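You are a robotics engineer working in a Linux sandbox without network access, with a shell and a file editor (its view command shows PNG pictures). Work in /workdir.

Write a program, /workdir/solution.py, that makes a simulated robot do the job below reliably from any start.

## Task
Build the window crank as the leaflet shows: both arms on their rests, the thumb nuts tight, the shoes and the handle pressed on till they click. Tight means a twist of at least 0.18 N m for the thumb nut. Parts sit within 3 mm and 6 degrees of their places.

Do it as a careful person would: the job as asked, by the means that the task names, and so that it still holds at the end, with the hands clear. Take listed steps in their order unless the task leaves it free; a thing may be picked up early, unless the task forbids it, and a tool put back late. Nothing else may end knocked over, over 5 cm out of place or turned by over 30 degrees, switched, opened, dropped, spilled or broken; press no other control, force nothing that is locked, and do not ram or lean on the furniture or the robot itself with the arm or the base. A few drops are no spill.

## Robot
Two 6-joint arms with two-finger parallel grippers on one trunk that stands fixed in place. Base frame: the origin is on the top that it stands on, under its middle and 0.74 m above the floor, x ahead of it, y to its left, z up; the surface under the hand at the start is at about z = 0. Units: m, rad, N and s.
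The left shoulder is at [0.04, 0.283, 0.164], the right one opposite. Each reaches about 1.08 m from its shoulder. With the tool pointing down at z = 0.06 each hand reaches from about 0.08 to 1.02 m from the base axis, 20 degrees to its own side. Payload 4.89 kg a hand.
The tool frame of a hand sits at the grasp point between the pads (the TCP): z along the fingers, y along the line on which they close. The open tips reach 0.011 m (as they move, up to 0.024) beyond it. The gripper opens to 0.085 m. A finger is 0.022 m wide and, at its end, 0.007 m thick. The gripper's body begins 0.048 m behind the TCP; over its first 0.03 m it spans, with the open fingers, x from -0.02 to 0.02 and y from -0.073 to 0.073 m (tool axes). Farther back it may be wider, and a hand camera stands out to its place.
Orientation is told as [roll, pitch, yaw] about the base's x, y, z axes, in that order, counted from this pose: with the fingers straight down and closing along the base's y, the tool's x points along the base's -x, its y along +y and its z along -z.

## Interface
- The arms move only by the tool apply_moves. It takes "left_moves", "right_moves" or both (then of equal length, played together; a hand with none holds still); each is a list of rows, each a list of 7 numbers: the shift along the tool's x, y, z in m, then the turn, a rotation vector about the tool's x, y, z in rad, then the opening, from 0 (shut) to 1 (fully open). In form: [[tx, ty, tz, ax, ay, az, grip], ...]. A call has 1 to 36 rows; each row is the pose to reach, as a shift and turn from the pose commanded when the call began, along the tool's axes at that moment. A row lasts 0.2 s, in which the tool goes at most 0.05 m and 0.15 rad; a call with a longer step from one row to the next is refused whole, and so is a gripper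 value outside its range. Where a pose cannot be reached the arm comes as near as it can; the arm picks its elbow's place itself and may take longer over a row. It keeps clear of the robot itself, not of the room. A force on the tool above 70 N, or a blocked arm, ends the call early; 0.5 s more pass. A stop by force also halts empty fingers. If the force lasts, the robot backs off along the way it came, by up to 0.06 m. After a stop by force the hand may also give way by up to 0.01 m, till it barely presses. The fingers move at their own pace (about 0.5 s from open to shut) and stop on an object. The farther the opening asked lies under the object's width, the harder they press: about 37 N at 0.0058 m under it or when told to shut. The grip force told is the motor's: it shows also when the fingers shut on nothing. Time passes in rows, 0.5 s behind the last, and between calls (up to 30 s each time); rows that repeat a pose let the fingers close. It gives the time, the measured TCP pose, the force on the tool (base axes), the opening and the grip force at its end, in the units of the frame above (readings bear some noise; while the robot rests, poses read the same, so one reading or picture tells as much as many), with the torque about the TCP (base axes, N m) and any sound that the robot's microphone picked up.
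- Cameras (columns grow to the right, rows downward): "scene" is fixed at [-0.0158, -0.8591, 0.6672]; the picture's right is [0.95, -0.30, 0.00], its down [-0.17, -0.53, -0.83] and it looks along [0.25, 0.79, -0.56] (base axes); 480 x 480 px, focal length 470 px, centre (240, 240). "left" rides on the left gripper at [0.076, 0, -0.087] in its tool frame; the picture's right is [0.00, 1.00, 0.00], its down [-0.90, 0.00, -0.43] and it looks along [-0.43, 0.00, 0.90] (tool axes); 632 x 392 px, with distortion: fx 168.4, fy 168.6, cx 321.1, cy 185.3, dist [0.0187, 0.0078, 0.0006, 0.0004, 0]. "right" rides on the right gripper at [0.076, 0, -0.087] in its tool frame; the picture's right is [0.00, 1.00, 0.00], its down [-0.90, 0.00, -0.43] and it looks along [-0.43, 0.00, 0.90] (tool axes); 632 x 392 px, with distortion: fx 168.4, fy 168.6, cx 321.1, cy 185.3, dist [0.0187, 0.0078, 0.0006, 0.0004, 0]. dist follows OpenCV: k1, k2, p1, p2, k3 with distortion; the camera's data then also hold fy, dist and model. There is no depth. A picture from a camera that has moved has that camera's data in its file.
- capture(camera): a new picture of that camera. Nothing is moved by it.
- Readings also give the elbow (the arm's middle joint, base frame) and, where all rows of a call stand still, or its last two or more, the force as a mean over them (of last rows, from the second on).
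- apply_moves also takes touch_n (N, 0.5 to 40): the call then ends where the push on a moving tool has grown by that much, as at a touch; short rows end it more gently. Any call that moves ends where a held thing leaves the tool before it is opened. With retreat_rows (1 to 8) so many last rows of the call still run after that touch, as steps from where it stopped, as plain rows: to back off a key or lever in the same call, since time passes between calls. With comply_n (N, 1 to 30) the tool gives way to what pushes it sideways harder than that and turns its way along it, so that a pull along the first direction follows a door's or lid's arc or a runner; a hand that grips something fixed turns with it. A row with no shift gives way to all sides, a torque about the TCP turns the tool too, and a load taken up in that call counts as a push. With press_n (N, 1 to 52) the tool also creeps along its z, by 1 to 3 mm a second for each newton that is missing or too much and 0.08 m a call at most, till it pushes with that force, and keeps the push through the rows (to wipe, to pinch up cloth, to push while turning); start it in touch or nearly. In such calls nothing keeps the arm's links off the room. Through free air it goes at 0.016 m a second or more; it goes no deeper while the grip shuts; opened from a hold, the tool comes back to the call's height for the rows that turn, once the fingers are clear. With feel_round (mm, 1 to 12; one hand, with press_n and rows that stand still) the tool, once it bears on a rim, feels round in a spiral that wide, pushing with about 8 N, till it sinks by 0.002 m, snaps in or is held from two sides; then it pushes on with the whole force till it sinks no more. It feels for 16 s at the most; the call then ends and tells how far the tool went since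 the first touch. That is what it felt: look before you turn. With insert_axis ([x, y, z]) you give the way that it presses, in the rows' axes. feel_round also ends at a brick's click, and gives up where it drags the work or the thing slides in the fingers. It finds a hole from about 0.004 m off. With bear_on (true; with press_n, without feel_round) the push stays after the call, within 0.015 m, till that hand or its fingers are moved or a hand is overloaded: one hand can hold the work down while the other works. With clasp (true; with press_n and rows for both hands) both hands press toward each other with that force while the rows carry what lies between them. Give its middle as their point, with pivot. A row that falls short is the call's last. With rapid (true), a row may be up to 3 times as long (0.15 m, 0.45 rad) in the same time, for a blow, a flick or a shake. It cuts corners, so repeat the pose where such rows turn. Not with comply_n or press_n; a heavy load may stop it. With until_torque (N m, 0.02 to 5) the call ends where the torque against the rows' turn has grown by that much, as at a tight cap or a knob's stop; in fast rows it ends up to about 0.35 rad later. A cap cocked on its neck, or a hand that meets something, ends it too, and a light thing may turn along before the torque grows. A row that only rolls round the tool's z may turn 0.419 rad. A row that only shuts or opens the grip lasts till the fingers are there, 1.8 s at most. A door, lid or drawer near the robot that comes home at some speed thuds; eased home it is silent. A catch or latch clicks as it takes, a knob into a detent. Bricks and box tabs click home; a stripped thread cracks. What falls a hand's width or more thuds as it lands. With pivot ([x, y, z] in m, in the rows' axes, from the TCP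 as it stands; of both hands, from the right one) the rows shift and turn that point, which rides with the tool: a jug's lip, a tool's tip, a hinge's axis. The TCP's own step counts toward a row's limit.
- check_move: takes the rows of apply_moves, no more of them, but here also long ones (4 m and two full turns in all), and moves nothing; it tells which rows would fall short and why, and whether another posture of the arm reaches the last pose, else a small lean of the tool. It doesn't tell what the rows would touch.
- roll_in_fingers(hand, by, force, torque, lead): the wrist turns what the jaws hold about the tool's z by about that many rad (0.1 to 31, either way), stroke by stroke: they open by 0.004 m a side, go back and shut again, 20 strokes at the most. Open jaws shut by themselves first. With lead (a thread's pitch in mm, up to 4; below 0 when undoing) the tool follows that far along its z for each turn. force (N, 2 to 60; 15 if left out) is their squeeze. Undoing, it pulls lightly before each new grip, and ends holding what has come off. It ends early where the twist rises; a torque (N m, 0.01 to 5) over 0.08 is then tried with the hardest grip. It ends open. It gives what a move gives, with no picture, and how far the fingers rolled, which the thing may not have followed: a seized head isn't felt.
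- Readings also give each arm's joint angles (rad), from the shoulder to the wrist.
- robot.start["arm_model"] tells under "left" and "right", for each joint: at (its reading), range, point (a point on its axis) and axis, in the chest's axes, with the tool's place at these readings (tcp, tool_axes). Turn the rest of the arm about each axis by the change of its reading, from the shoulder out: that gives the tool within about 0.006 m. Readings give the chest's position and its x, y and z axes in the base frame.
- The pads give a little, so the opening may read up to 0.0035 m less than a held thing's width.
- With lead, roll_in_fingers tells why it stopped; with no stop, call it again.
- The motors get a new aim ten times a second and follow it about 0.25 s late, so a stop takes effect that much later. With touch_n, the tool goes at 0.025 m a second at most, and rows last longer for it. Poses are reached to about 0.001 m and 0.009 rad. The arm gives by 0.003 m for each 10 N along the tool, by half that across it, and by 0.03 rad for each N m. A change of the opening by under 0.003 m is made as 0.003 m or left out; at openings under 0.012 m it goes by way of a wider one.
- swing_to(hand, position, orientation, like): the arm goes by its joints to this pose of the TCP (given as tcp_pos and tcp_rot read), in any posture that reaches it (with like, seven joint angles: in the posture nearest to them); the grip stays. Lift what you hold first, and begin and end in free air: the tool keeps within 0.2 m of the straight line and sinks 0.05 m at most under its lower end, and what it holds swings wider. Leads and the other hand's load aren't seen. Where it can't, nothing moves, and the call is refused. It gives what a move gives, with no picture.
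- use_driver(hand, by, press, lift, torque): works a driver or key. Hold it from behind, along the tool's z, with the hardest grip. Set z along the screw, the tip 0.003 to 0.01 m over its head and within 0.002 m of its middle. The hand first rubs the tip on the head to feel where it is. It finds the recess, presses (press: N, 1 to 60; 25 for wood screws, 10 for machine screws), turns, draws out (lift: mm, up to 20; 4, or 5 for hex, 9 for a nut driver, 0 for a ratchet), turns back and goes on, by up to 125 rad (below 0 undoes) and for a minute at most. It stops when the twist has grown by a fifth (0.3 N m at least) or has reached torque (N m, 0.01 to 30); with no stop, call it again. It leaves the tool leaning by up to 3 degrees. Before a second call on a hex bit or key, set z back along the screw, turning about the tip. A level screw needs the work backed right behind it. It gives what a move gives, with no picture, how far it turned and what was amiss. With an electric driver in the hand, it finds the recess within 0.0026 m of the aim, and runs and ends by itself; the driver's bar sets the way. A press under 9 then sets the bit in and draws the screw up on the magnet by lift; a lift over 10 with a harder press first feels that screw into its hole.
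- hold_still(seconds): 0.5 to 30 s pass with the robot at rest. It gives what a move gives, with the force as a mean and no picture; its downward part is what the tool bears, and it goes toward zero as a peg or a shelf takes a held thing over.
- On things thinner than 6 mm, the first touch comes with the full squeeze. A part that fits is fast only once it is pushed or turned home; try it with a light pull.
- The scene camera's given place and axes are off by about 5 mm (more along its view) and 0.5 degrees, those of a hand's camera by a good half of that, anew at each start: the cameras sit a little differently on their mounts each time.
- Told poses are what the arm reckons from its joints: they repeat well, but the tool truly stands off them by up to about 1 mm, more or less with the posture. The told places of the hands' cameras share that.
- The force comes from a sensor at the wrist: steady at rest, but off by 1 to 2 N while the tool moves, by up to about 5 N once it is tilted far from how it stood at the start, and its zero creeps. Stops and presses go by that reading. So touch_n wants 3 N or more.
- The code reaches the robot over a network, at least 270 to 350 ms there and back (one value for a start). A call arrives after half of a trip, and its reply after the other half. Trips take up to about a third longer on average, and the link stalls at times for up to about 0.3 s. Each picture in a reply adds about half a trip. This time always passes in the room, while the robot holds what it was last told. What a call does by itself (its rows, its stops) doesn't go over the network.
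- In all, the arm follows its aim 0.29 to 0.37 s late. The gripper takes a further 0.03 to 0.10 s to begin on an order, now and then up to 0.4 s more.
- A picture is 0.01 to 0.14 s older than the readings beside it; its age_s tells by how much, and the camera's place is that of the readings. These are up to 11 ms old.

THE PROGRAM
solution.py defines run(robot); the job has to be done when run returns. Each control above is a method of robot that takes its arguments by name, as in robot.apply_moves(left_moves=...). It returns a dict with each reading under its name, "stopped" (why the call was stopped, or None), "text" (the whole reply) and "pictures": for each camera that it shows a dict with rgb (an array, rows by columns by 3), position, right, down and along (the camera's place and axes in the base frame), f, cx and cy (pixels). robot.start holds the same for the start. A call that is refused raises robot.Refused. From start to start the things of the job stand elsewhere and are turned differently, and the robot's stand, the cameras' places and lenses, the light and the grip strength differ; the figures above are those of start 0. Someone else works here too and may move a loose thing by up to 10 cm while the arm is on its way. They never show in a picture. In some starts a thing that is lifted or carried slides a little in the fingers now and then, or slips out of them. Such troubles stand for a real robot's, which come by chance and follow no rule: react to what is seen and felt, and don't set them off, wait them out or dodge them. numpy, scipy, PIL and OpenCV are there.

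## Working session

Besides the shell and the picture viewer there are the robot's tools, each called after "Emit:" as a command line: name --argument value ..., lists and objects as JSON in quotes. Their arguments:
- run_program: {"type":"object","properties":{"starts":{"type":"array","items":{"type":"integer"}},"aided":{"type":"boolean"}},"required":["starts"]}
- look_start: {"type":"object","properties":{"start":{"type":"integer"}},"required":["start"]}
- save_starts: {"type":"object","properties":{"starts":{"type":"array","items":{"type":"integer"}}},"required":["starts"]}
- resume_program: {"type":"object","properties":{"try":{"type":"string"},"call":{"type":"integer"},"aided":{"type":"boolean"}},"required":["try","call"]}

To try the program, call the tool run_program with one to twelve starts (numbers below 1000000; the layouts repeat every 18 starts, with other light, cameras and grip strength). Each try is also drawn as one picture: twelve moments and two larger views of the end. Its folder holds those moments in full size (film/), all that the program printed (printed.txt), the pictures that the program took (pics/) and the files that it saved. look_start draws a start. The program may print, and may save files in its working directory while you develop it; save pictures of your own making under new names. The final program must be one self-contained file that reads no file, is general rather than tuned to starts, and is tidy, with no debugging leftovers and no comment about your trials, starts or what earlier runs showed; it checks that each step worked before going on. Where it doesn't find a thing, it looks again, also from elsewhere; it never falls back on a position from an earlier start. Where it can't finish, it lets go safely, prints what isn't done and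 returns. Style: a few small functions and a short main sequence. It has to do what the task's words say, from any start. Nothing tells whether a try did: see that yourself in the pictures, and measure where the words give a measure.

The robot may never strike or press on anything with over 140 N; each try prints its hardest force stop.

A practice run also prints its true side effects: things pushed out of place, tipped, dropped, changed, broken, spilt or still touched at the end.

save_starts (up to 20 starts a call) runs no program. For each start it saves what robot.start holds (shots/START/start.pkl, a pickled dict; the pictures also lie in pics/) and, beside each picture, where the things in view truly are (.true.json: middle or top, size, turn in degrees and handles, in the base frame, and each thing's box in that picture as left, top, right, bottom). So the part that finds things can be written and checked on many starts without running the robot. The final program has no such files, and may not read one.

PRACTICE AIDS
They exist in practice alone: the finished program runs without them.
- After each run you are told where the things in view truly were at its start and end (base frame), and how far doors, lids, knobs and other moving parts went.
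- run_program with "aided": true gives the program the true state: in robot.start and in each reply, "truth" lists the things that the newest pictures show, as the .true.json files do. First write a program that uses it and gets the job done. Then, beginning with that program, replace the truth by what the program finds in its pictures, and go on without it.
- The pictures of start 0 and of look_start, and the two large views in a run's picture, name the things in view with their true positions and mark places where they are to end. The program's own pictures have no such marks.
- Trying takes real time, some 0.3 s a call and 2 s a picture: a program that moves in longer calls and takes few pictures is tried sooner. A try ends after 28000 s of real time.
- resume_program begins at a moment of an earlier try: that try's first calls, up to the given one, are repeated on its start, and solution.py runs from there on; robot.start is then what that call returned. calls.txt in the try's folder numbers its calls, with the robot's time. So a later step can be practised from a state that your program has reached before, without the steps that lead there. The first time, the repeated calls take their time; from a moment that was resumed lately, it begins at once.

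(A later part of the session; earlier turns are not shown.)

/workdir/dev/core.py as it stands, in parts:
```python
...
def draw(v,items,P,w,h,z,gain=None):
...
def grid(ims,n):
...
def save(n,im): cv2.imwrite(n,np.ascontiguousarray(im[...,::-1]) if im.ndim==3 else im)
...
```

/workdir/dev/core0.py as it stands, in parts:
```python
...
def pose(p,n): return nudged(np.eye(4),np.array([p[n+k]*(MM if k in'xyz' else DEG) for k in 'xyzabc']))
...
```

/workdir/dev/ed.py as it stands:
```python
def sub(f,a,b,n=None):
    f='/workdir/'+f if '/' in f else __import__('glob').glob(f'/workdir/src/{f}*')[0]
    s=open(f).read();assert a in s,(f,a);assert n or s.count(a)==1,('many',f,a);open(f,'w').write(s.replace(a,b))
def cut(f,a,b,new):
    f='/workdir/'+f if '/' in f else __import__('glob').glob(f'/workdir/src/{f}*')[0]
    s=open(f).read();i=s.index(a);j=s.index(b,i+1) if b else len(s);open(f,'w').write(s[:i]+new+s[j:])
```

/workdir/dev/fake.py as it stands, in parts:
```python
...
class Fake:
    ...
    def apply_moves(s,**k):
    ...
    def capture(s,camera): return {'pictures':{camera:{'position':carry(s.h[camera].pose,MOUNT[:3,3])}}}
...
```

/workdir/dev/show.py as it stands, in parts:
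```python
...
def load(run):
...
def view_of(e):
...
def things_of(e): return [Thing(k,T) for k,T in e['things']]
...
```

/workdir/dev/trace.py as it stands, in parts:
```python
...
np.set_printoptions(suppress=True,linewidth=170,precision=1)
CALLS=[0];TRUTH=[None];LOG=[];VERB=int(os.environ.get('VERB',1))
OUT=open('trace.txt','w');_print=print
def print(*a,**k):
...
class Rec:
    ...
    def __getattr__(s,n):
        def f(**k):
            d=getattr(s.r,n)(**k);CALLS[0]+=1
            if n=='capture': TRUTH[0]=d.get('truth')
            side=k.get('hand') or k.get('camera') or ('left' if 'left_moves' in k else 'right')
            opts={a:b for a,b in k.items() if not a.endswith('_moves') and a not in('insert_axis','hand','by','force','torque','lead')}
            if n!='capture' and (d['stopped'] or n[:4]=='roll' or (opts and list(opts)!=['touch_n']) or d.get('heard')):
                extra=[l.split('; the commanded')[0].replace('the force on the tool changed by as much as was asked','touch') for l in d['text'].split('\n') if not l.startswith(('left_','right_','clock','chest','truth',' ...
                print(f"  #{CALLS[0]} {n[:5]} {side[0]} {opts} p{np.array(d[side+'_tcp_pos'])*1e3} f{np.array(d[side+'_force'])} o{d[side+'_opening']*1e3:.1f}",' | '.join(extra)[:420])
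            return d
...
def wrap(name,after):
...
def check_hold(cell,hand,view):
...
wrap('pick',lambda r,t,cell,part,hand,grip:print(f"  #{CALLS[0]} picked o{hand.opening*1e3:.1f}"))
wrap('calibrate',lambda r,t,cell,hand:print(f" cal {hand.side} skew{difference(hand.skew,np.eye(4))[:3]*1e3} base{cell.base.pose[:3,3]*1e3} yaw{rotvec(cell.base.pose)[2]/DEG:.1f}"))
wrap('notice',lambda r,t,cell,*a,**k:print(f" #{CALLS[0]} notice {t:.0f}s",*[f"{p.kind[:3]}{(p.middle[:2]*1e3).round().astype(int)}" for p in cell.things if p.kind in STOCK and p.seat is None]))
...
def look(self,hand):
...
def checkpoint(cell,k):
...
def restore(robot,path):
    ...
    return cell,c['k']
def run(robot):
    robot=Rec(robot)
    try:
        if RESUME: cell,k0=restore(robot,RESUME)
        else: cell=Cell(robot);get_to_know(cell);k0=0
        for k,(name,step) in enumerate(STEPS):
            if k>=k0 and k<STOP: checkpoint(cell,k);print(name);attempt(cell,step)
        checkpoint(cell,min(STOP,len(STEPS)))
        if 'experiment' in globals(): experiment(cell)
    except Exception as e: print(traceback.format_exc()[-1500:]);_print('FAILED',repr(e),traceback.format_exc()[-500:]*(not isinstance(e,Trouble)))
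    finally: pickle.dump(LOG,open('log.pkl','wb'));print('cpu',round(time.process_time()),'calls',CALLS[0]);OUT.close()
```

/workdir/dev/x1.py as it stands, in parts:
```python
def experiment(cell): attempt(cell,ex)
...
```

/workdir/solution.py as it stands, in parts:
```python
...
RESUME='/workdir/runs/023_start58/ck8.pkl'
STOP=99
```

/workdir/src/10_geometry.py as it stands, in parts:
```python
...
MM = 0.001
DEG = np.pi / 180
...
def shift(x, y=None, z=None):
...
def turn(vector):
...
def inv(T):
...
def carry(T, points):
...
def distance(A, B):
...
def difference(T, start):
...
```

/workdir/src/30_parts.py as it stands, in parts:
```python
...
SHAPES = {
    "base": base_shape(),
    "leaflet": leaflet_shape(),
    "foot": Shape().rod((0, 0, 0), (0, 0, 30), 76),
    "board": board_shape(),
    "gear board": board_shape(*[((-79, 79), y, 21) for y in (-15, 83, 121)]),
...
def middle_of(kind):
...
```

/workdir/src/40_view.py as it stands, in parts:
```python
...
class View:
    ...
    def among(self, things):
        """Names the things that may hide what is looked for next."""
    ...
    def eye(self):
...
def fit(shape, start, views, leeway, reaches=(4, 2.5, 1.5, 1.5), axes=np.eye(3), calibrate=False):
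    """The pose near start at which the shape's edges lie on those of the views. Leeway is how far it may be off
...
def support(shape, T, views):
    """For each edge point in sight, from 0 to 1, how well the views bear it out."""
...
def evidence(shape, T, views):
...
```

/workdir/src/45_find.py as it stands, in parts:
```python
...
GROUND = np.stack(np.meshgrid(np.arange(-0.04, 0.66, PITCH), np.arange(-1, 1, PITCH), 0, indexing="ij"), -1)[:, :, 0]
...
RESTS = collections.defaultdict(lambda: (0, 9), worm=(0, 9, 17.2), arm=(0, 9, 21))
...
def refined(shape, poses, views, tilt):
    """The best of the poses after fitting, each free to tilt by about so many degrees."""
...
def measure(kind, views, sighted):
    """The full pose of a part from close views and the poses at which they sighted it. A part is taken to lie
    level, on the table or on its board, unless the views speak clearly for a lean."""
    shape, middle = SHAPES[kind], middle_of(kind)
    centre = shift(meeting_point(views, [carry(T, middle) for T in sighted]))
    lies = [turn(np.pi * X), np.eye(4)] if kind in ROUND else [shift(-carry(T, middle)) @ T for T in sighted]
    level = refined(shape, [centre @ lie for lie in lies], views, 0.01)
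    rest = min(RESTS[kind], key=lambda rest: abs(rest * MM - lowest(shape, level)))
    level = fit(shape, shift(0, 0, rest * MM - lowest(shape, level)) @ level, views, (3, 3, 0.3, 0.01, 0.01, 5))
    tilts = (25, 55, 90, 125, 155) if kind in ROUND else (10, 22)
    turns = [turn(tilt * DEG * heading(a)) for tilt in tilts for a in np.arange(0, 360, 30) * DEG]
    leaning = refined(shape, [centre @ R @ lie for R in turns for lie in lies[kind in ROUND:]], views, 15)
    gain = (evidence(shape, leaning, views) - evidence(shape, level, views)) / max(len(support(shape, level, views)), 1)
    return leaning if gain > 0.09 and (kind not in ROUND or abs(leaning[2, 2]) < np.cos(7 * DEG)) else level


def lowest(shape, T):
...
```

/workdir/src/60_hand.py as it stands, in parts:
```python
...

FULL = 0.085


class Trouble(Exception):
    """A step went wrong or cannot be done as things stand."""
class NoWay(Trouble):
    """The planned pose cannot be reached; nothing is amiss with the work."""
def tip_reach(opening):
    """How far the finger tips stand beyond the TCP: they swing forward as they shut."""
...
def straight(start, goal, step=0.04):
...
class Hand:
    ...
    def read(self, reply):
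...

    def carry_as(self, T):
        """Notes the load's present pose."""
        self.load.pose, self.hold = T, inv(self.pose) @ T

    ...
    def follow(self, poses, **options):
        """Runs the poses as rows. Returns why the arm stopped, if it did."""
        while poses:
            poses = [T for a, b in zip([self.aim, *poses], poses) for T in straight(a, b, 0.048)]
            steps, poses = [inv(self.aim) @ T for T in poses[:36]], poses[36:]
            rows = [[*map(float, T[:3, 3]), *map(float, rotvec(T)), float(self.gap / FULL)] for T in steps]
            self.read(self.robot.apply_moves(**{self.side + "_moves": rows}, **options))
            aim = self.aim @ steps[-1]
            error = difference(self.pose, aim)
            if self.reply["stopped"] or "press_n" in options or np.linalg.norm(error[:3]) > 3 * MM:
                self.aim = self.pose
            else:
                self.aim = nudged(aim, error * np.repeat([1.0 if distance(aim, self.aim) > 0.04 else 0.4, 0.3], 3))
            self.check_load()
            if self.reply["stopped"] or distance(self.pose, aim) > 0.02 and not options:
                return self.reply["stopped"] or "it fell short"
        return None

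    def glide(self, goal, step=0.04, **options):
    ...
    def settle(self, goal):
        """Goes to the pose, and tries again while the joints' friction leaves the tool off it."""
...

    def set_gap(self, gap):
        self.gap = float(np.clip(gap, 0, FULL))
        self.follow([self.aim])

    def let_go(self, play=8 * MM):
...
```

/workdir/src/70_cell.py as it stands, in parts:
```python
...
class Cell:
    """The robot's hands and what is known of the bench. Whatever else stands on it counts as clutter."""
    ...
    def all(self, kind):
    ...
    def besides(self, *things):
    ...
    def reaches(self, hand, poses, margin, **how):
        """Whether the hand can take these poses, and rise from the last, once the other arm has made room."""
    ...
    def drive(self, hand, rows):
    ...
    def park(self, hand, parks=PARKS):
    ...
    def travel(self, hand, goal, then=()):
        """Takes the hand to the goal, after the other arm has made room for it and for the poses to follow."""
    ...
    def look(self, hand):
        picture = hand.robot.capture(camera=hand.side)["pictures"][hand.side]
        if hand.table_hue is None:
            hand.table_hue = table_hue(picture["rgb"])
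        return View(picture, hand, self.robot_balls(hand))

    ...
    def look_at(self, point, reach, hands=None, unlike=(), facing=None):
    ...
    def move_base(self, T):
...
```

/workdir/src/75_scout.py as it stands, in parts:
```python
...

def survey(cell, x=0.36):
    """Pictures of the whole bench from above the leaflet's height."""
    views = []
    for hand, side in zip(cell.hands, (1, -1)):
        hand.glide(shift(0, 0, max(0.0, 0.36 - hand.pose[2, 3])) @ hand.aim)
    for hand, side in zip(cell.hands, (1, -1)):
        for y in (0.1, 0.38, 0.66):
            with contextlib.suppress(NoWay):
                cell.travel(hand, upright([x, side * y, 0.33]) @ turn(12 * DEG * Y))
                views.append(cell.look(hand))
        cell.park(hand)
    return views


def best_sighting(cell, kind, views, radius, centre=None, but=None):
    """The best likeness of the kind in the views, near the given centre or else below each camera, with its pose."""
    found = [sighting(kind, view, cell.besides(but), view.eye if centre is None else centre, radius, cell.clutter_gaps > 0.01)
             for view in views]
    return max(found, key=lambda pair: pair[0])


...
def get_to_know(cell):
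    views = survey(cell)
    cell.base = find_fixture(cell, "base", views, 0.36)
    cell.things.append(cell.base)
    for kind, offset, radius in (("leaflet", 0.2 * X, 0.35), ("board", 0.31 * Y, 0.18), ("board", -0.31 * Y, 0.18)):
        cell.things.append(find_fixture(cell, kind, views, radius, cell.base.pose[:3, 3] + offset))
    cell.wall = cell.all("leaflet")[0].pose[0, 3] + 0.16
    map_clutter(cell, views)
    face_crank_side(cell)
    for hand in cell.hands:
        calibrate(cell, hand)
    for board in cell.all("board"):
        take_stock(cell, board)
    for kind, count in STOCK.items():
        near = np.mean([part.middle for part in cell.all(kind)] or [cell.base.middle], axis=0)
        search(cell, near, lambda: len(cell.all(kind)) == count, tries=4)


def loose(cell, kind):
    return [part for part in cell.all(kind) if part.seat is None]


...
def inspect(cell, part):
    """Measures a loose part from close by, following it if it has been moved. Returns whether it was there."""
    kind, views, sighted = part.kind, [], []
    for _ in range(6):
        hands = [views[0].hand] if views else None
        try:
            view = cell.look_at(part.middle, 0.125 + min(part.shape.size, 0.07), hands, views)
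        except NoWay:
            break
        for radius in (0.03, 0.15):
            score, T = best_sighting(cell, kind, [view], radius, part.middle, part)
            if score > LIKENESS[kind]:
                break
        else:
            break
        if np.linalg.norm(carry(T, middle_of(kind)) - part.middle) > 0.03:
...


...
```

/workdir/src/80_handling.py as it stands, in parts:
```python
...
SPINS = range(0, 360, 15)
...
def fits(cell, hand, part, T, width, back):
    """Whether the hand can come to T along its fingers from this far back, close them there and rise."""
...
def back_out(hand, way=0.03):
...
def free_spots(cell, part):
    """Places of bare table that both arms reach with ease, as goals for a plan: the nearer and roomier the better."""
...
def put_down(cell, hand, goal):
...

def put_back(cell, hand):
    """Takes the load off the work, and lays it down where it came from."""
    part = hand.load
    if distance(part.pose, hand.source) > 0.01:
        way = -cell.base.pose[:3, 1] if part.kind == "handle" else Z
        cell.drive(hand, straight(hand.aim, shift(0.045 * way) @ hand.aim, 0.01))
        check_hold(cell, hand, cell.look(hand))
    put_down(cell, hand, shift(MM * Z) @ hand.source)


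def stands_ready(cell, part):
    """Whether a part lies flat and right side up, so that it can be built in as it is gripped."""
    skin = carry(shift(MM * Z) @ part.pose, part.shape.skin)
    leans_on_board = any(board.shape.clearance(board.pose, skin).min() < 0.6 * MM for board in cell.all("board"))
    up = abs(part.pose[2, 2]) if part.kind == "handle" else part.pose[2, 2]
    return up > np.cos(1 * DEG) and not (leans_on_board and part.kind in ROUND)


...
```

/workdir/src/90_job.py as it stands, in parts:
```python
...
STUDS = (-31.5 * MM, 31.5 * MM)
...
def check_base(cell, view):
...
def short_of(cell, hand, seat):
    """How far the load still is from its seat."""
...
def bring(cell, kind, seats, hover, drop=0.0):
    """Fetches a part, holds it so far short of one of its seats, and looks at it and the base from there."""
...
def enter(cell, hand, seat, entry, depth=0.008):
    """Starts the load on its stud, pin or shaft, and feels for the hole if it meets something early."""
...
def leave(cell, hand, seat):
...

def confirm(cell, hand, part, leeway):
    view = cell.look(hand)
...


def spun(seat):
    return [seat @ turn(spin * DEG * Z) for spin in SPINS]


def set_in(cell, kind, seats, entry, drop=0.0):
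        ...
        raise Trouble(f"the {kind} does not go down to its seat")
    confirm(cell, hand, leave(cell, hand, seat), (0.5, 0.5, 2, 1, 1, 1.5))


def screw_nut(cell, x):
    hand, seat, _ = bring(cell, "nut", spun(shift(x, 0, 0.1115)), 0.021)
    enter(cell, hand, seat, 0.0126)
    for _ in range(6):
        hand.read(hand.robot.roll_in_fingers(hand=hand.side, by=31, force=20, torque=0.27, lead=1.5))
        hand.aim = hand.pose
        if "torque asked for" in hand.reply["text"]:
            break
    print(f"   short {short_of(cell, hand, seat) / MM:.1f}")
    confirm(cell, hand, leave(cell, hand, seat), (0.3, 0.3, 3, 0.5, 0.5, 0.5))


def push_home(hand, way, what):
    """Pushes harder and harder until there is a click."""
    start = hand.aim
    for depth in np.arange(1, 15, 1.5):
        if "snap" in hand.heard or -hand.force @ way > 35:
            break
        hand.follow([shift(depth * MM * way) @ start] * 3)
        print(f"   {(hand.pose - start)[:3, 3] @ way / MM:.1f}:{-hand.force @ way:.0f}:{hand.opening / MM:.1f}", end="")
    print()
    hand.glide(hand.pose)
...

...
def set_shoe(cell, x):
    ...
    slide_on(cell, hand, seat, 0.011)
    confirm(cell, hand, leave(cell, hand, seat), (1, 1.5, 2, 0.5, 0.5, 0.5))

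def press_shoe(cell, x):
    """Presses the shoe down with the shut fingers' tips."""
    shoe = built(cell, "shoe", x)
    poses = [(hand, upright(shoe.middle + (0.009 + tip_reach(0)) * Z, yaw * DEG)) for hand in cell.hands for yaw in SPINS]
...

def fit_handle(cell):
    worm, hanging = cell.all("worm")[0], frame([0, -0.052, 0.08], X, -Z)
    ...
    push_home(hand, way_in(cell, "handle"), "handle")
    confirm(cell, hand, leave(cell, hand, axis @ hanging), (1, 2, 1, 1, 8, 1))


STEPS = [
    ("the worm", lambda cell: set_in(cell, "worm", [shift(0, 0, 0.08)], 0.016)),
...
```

```bash
cd /workdir; cat > /tmp/w.py <<'E'
src=open('/workdir/dev/show.py').read().split("if __name__")[0];exec(src)
L=load('023_58');print([c for c in L if 254<c<272])
es=[L[c] for c in sorted(L) if 254<c<=263][-2:];vs=[view_of(e).among([t for t in things_of(e) if t.kind!='nut']) for e in es]
sh=SHAPES['nut'];ims=[]
for lie,z in ((np.eye(4),11.4),(np.eye(4),20.4),(turn(np.pi*X),14.2),(turn(np.pi*X),5.2)):
    T=fit(sh,shift(.341,-.4005,z*MM)@lie,vs,(3,3,.3,.01,.01,5));print(T[:3,3]*1e3,T[2,2],evidence(sh,T,vs),len(support(sh,T,vs)))
    if z in(11.4,14.2): ims+=[draw(v,[(sh,T)],T[:3,3],70,60,4) for v in vs]
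ims+=[draw(v,[],T[:3,3],70,60,4) for v in vs]
save('/tmp/a.png',grid(ims,6))
E
./py /tmp/w.py
```

```text
[270, 266, 263, 261, 259]
[ 341.1 -400.5   11.1] 0.9999999999931071 20.27547577889919 327
[ 341.  -400.1   20.4] 0.9999999999993463 -52.030940694437675 327
[ 341.  -400.8   13.6] -0.9999999999936234 -21.412607130504586 434
[ 341.  -400.6    4.9] -0.9999999999913454 63.38205728120215 433
```

View /tmp/a.png

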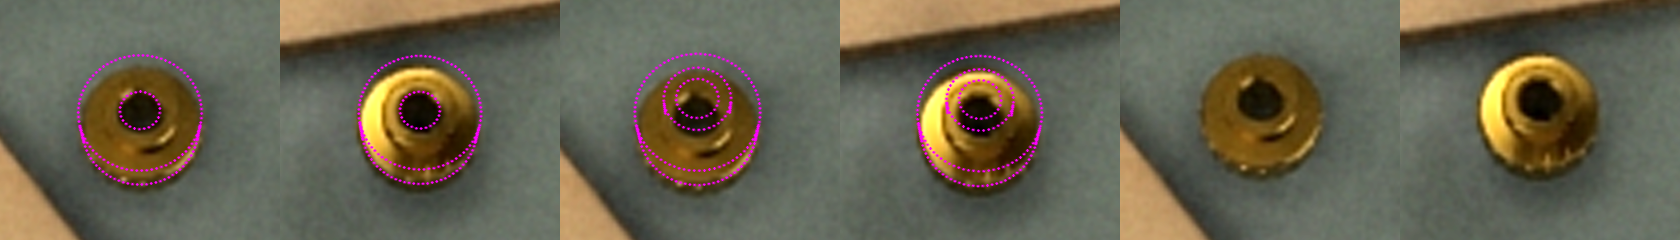

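```bash
cd /workdir; python3 - <<'E'
exec(open('dev/ed.py').read())
cut('45','''    level = refined(shape, [centre @ lie''','''    tilts =''','''    levels = [refined(shape, [centre @ lie], views, 0.01) for lie in lies]
    levels = [shift(0, 0, rest * MM - lowest(shape, T)) @ T for T in levels for rest in RESTS[kind]]
    level = max((fit(shape, T, views, (3, 3, 0.3, 0.01, 0.01, 5)) for T in levels), key=lambda T: evidence(shape, T, views))
''')
# calls
sub('60','''    def carry_as(self''','''    def call(self, control, **arguments):
        try:
            return getattr(self.robot, control)(**arguments)
        except self.robot.Refused as refusal:
            raise Trouble(f"{control} was refused: {refusal}") from None

    def carry_as(self''')
sub('60','''self.robot.apply_moves(**{''','''self.call("apply_moves", **{''')
sub('70','''hand.robot.capture(camera=hand.side)''','''hand.call("capture", camera=hand.side)''')
sub('60','''    def set_gap(self''','''    def screw(self):
        """Rolls the nut between the fingers down its thread. Returns whether it came tight."""
        for _ in range(5):
            self.read(self.call("roll_in_fingers", hand=self.side, by=31, force=20, torque=TIGHT, lead=1.5))
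            self.aim = self.pose
            if "stopped:" in self.reply["text"]:
                break
        return "torque asked for" in self.reply["text"]

    def set_gap(self''')
sub('60','FULL = 0.085\n','FULL = 0.085\nTIGHT = 0.27  # N m, half as much again as the nuts need\n')
# scouting
sub('75','def survey(cell, x=0.36):','def survey(cell):')
sub('75','''    views = []
    for hand, side in zip(cell.hands, (1, -1)):
        hand.glide(''','''    views, x = [], cell.dice.uniform(0.33, 0.38)
    for hand in cell.hands:
        hand.glide(''')
sub('75','centre=None, but=None):','centre=None, but=()):')
sub('75','view, cell.besides(but), view.eye','view, cell.besides(*but), view.eye')
sub('75','radius, part.middle, part)','radius, part.middle, [part])')
sub('75','''    views = survey(cell)
    cell.base =''','''    views = survey(cell)
    cell.things, cell.clutter_gaps = cell.all("foot"), np.ones(GROUND.shape[:2])
    cell.base =''')
sub('75','''def loose(cell, kind):''','''def find_base_again(cell):
    """Looks whether the base has been pushed, and follows it."""
    base, views = cell.base, []
    for _ in range(3):
        views.append(cell.look_at(base.middle, 0.25, [views[0].hand] if views else None, views))
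        skew, built = views[0].hand.skew, [thing for thing in cell.things if thing.seat is not None]
        sighted = best_sighting(cell, "base", views, 0.15, base.middle, [base, *built])[1]
        starts = [base.pose @ skew, *(sighted @ turn(a * Z) for a in (0, np.pi) if sighted is not None)]
        for T in (T for T in starts if T[:3, 0] @ base.pose[:3, 0] > 0):
            cell.move_base(T @ inv(skew))
            T = fit(base.shape, T, [view.among(cell.besides(base)) for view in views], (5, 5, 0.3, 0.05, 0.05, 2), (5, 3, 2, 1.5))
            if support(base.shape, T, views).mean() > 0.35:
                return cell.move_base(T @ inv(skew))
        cell.move_base(starts[0] @ inv(skew))
    raise Trouble("the base was not found again")


def loose(cell, kind):''')
cut('80','def put_back','def stands_ready','''def put_back(cell, hand):
    """Takes the load off the work, and lays it down where it came from or else on a free place."""
    part = hand.load
    if distance(part.pose, hand.source) > 0.01:
        way = -cell.base.pose[:3, 1] if part.kind == "handle" else Z
        cell.drive(hand, straight(hand.aim, shift(0.045 * way) @ hand.aim, 0.01))
        check_hold(cell, hand, cell.look(hand))
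    lie = shift(*-carry(hand.source, middle_of(part.kind))[:2], 2 * MM - lowest(part.shape, hand.source)) @ hand.source
    for goal in [shift(MM * Z) @ hand.source, *(spot @ lie for _, spot in free_spots(cell, part))]:
        if fits(cell, hand, part, goal @ inv(hand.hold), part.width, 0.025):
            return put_down(cell, hand, goal)
    raise NoWay(f"there is no place to lay the {part.kind} down")


''')
cut('90','def confirm','def spun','''def sits(cell, part, views, lift=0.0):
    """How far the views show a built-in part above its seat, if they show it there at all."""
    base, views = cell.base.pose @ views[0].hand.skew, [view.among(cell.besides(part)) for view in views]
    seat = base @ shift(lift * Z) @ part.seat
    T = fit(part.shape, seat, views, (1.5, 1.5, 2, 1, 8 if part.kind == "handle" else 1, 1.5), axes=base[:3, :3])
    off, found = difference(T, seat), support(part.shape, T, views)
    print(f"   sits {part.kind} {off[:3] @ base[:3, :3] / MM} {off[3:] @ base[:3, :3] / DEG} {found.sum() / max(len(found), 10):.2f}")
    upright = part.kind == "handle" or np.linalg.norm(off[3:]) < 4 * DEG
    return upright and found.sum() > 0.35 * max(len(found), 10) and np.linalg.norm(off[:3] / [3, 3, 4]) < MM


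def confirm(cell, hand, part):
    """Raises Trouble unless the part is seen on its seat, from where the hand is or else from other sides."""
    views = []
    for _ in range(3):
        views.append(cell.look_at(part.middle, 0.15, [hand], views) if views else cell.look(hand))
        check_base(cell, views[-1])
        if sits(cell, part, views[-2:]):
            return
    part.seat = None
    raise Trouble(f"the {part.kind} is not on its seat")


def hand_over(cell, point, gap):
    """Brings the nearest hand, with its fingers down and this far apart, above the point. Returns it and its pose there."""
    poses = [(hand, upright(point, yaw * DEG)) for hand in cell.hands for yaw in SPINS]
    for hand, T in sorted(poses, key=lambda pair: np.linalg.norm(difference(pair[1], pair[0].pose) * [9, 9, 9, 1, 1, 1])):
        if cell.reaches(hand, [T], MM, gaps=[gap]):
            hand.set_gap(gap)
            cell.travel(hand, shift(0.02 * Z) @ T, [T])
            return hand, shift((cell.base.pose @ hand.skew - cell.base.pose)[:3, 3]) @ T
    raise NoWay(f"no hand can reach {np.round(point, 3)}")


''')
sub('90','''leave(cell, hand, seat), (0.5, 0.5, 2, 1, 1, 1.5))''','leave(cell, hand, seat))')
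sub('90','''leave(cell, hand, seat), (1, 1.5, 2, 0.5, 0.5, 0.5))''','leave(cell, hand, shift(2 * MM * Z) @ seat))')
sub('90','''axis @ hanging), (1, 2, 1, 1, 8, 1))''','axis @ hanging))')
cut('90','def screw_nut','def push_home','''def screw_nut(cell, x):
    hand, seat, _ = bring(cell, "nut", spun(shift(x, 0, 0.1115)), 0.021)
    enter(cell, hand, seat, 0.0126)
    if not 0.006 < short_of(cell, hand, seat) < 0.016:
        raise Trouble("the nut does not sit on its stud's end")
    hand.screw()
    confirm(cell, hand, leave(cell, hand, seat))


def tighten(cell, x):
    """Takes the nut anew and makes sure that it is tight now that both are on."""
    hand, T = hand_over(cell, built(cell, "nut", x).middle + (tip_reach(0.0256) - 0.005) * Z, 0.038)
    hand.settle(shift(0.012 * Z) @ T)
    tight = not hand.glide(T, 3 * MM, touch_n=5) and hand.screw()
    hand.set_gap(0.038)
    back_out(hand)
    if not tight:
        raise Trouble("the nut does not come tight")


''')
cut('90','''    shoe = built(cell, "shoe", x)''','def fit_handle','''    hand, T = hand_over(cell, built(cell, "shoe", x).middle + (0.008 + tip_reach(0)) * Z, 0.0)
    hand.heard = ""
    hand.glide(shift(0.003 * Z) @ T)
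    hand.glide(shift(-0.006 * Z) @ T, 2 * MM, touch_n=5)
    push_home(hand, -Z, "shoe")
    back_out(hand)


''')
cut('90','STEPS = [',None,'''def set_worm(cell):
    set_in(cell, "worm", [shift(0, 0, 0.08)], 0.016)


def set_bushing(cell, x):
    set_in(cell, "bushing", spun(shift(x, 0, 0.0715)), 0.0472, drop=0.018)


def set_arm(cell, x):
    """Its tip goes on the rest with a little more room to the lip."""
    set_in(cell, "arm", [shift(x, 0, 0.0777) @ turn((0.4 if x > 0 else 179.6) * DEG * Z)], 0.035)


def set_cover(cell):
    set_in(cell, "cover", [shift(0, 0, 0.082) @ turn(a * Z) for a in (0, np.pi)], 0.0307)


def at_both_ends(*steps):
    return [(name, functools.partial(step, x=x)) for x in STUDS for name, step in steps]


STEPS = [("looking over the bench", get_to_know),
         ("worm", set_worm),
         *at_both_ends(("bushing", set_bushing)),
         *at_both_ends(("arm", set_arm)),
         ("cover", set_cover),
         *at_both_ends(("thumb nut on", screw_nut)),
         *at_both_ends(("thumb nut tight", tighten)),
         *at_both_ends(("shoe on", set_shoe), ("shoe clicked", press_shoe)),
         ("handle", fit_handle)]


def free_hands(cell):
    """Backs both hands away from the work, and lays down what they still hold."""
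    for hand in cell.hands:
        if hand.load:
            put_back(cell, hand)
        elif hand.pose[2, 3] < 0.15:
            hand.let_go()
            back_out(hand, 0.04)


def attempt(cell, step, tries=7):
    for tried in range(tries):
        try:
            if tried:
                free_hands(cell)
            if tried and step is not get_to_know:
                find_base_again(cell)
            return step(cell)
        except Trouble as trouble:
            print(f"Trouble: {trouble}")
    raise Trouble(f"it failed {tries} times")


def run(robot):
    cell = Cell(robot)
    for done, (_, step) in enumerate(STEPS):
        try:
            attempt(cell, step)
        except Trouble:
            print("Not done:", ", ".join(name for name, _ in STEPS[done:]))
            break
    with contextlib.suppress(Trouble):
        free_hands(cell)
        for hand in cell.hands:
            cell.park(hand)
''')
# trace: injected slips and judge
sub('dev/trace.py','''            d=getattr(s.r,n)(**k);CALLS[0]+=1
''','''            mv=[a for a in k if a.endswith('_moves')]
            if INJECT and n=='apply_moves' and ARMED[0] and len(k)==1 and len(k[mv[0]])>5:
                ARMED[0]=False;rows=k[mv[0]];j=int(RND.integers(0,min(len(rows)-1,INJECT[1])))
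                rows=rows[:j]+[r[:6]+[min(1,ARMED[1]/FULL+.15)] for r in rows[j:j+4]]
                s.r.apply_moves(**{mv[0]:rows});d=s.r.apply_moves(**{mv[0]:[[0]*7]*3});CALLS[0]+=2;print(f"  #{CALLS[0]} INJECTED drop at row {j}")
                return dict(d,stopped='the held thing left the tool')
            d=getattr(s.r,n)(**k);CALLS[0]+=1
''')
sub('dev/trace.py','CALLS=[0];','INJECT=None;ARMED=[False,0];RND=np.random.default_rng(int(time.time()));CALLS=[0];')
sub('dev/trace.py','''wrap('calibrate\'''','''def _arm(r,t,cell,part,hand,grip):
    ARMED[:]=bool(INJECT) and RND.random()<INJECT[0]*.4**DROPS.get(STEP[0],0),hand.opening
    if ARMED[0]: DROPS[STEP[0]]=DROPS.get(STEP[0],0)+1
DROPS={};STEP=[0];wrap('pick',_arm)
wrap('calibrate\'''')
cut('dev/trace.py','def run(robot):',None,'''def judge(cell):
    tr=[]
    for h in cell.hands: cell.park(h)
    for f in (-Z+.6*cell.base.pose[:3,1],):
        cell.look_at(cell.base.middle+.04*Z,.24,facing=f);t=TRUTH[0]
        while isinstance(t,dict): t=t.get('things') or list(t.values())[0]
        tr+=t or []
    b=[t for t in tr if 'base' in t['name']]
    if not b: return
    B=shift(*b[0]['centre'][:2],0)@turn(b[0]['yaw']*DEG*Z);want=dict(worm=(0,-15,80),arm=(88.5,0,85),cover=(0,0,92),nut=(31.5,0,109),shoe=(158,0,89),handle=(0,-75,53));out=[]
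    for t in tr:
        for k,w in want.items():
            if k in t['name'] and 'board' not in t['name']:
                p=carry(inv(B),t['centre'])*1e3;p[0]=abs(p[0]);e=np.linalg.norm(p-w);out.append(f"{k[:3]}{e:.0f}"+(f"/t{t['tilt']}" if k not in('worm','handle') and t['tilt']>2 else ''))
    _print('judge',*out)
def run(robot):
    robot=Rec(robot)
    try:
        if RESUME: cell,k0=restore(robot,RESUME)
        else: cell=Cell(robot);k0=0
        for k,(name,step) in enumerate(STEPS):
            STEP[0]=k
            if k>=k0 and k<STOP:
                if k: checkpoint(cell,k)
                print(name);attempt(cell,step)
        checkpoint(cell,min(STOP,len(STEPS)))
        if 'experiment' in globals(): experiment(cell)
        elif TRUTH[0]: judge(cell)
    except Exception as e: print(traceback.format_exc()[-1500:]);_print('FAILED',STEP[0],repr(e),traceback.format_exc()[-500:]*(not isinstance(e,Trouble)))
    finally: pickle.dump(LOG,open('log.pkl','wb'));print('cpu',round(time.process_time()),'calls',CALLS[0]);OUT.close()
''')
E
./mk; grep -h -o 'stopped.*' runs/023_start5*/trace.txt | sed 's/[0-9]\+//g' | sort | uniq -c | sort -rn | cut -c1-150
```

```text
RESUME=None
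STOP=99
     24 stopped in row  (right hand): touch
     16 stopped in row  (right hand): it sank and bears again, or is held from two sides
     11 stopped: the twist at the wrist rose to the torque asked for
     11 stopped in row  (left hand): touch
      4 stopped in row  (left hand): the held thing left the tool
      3 stopped: the jaws are shut, and hold nothing
      3 stopped in row  (left hand): it sank and bears again, or is held from two sides
      2 stopped: the grip shut on nothing
```

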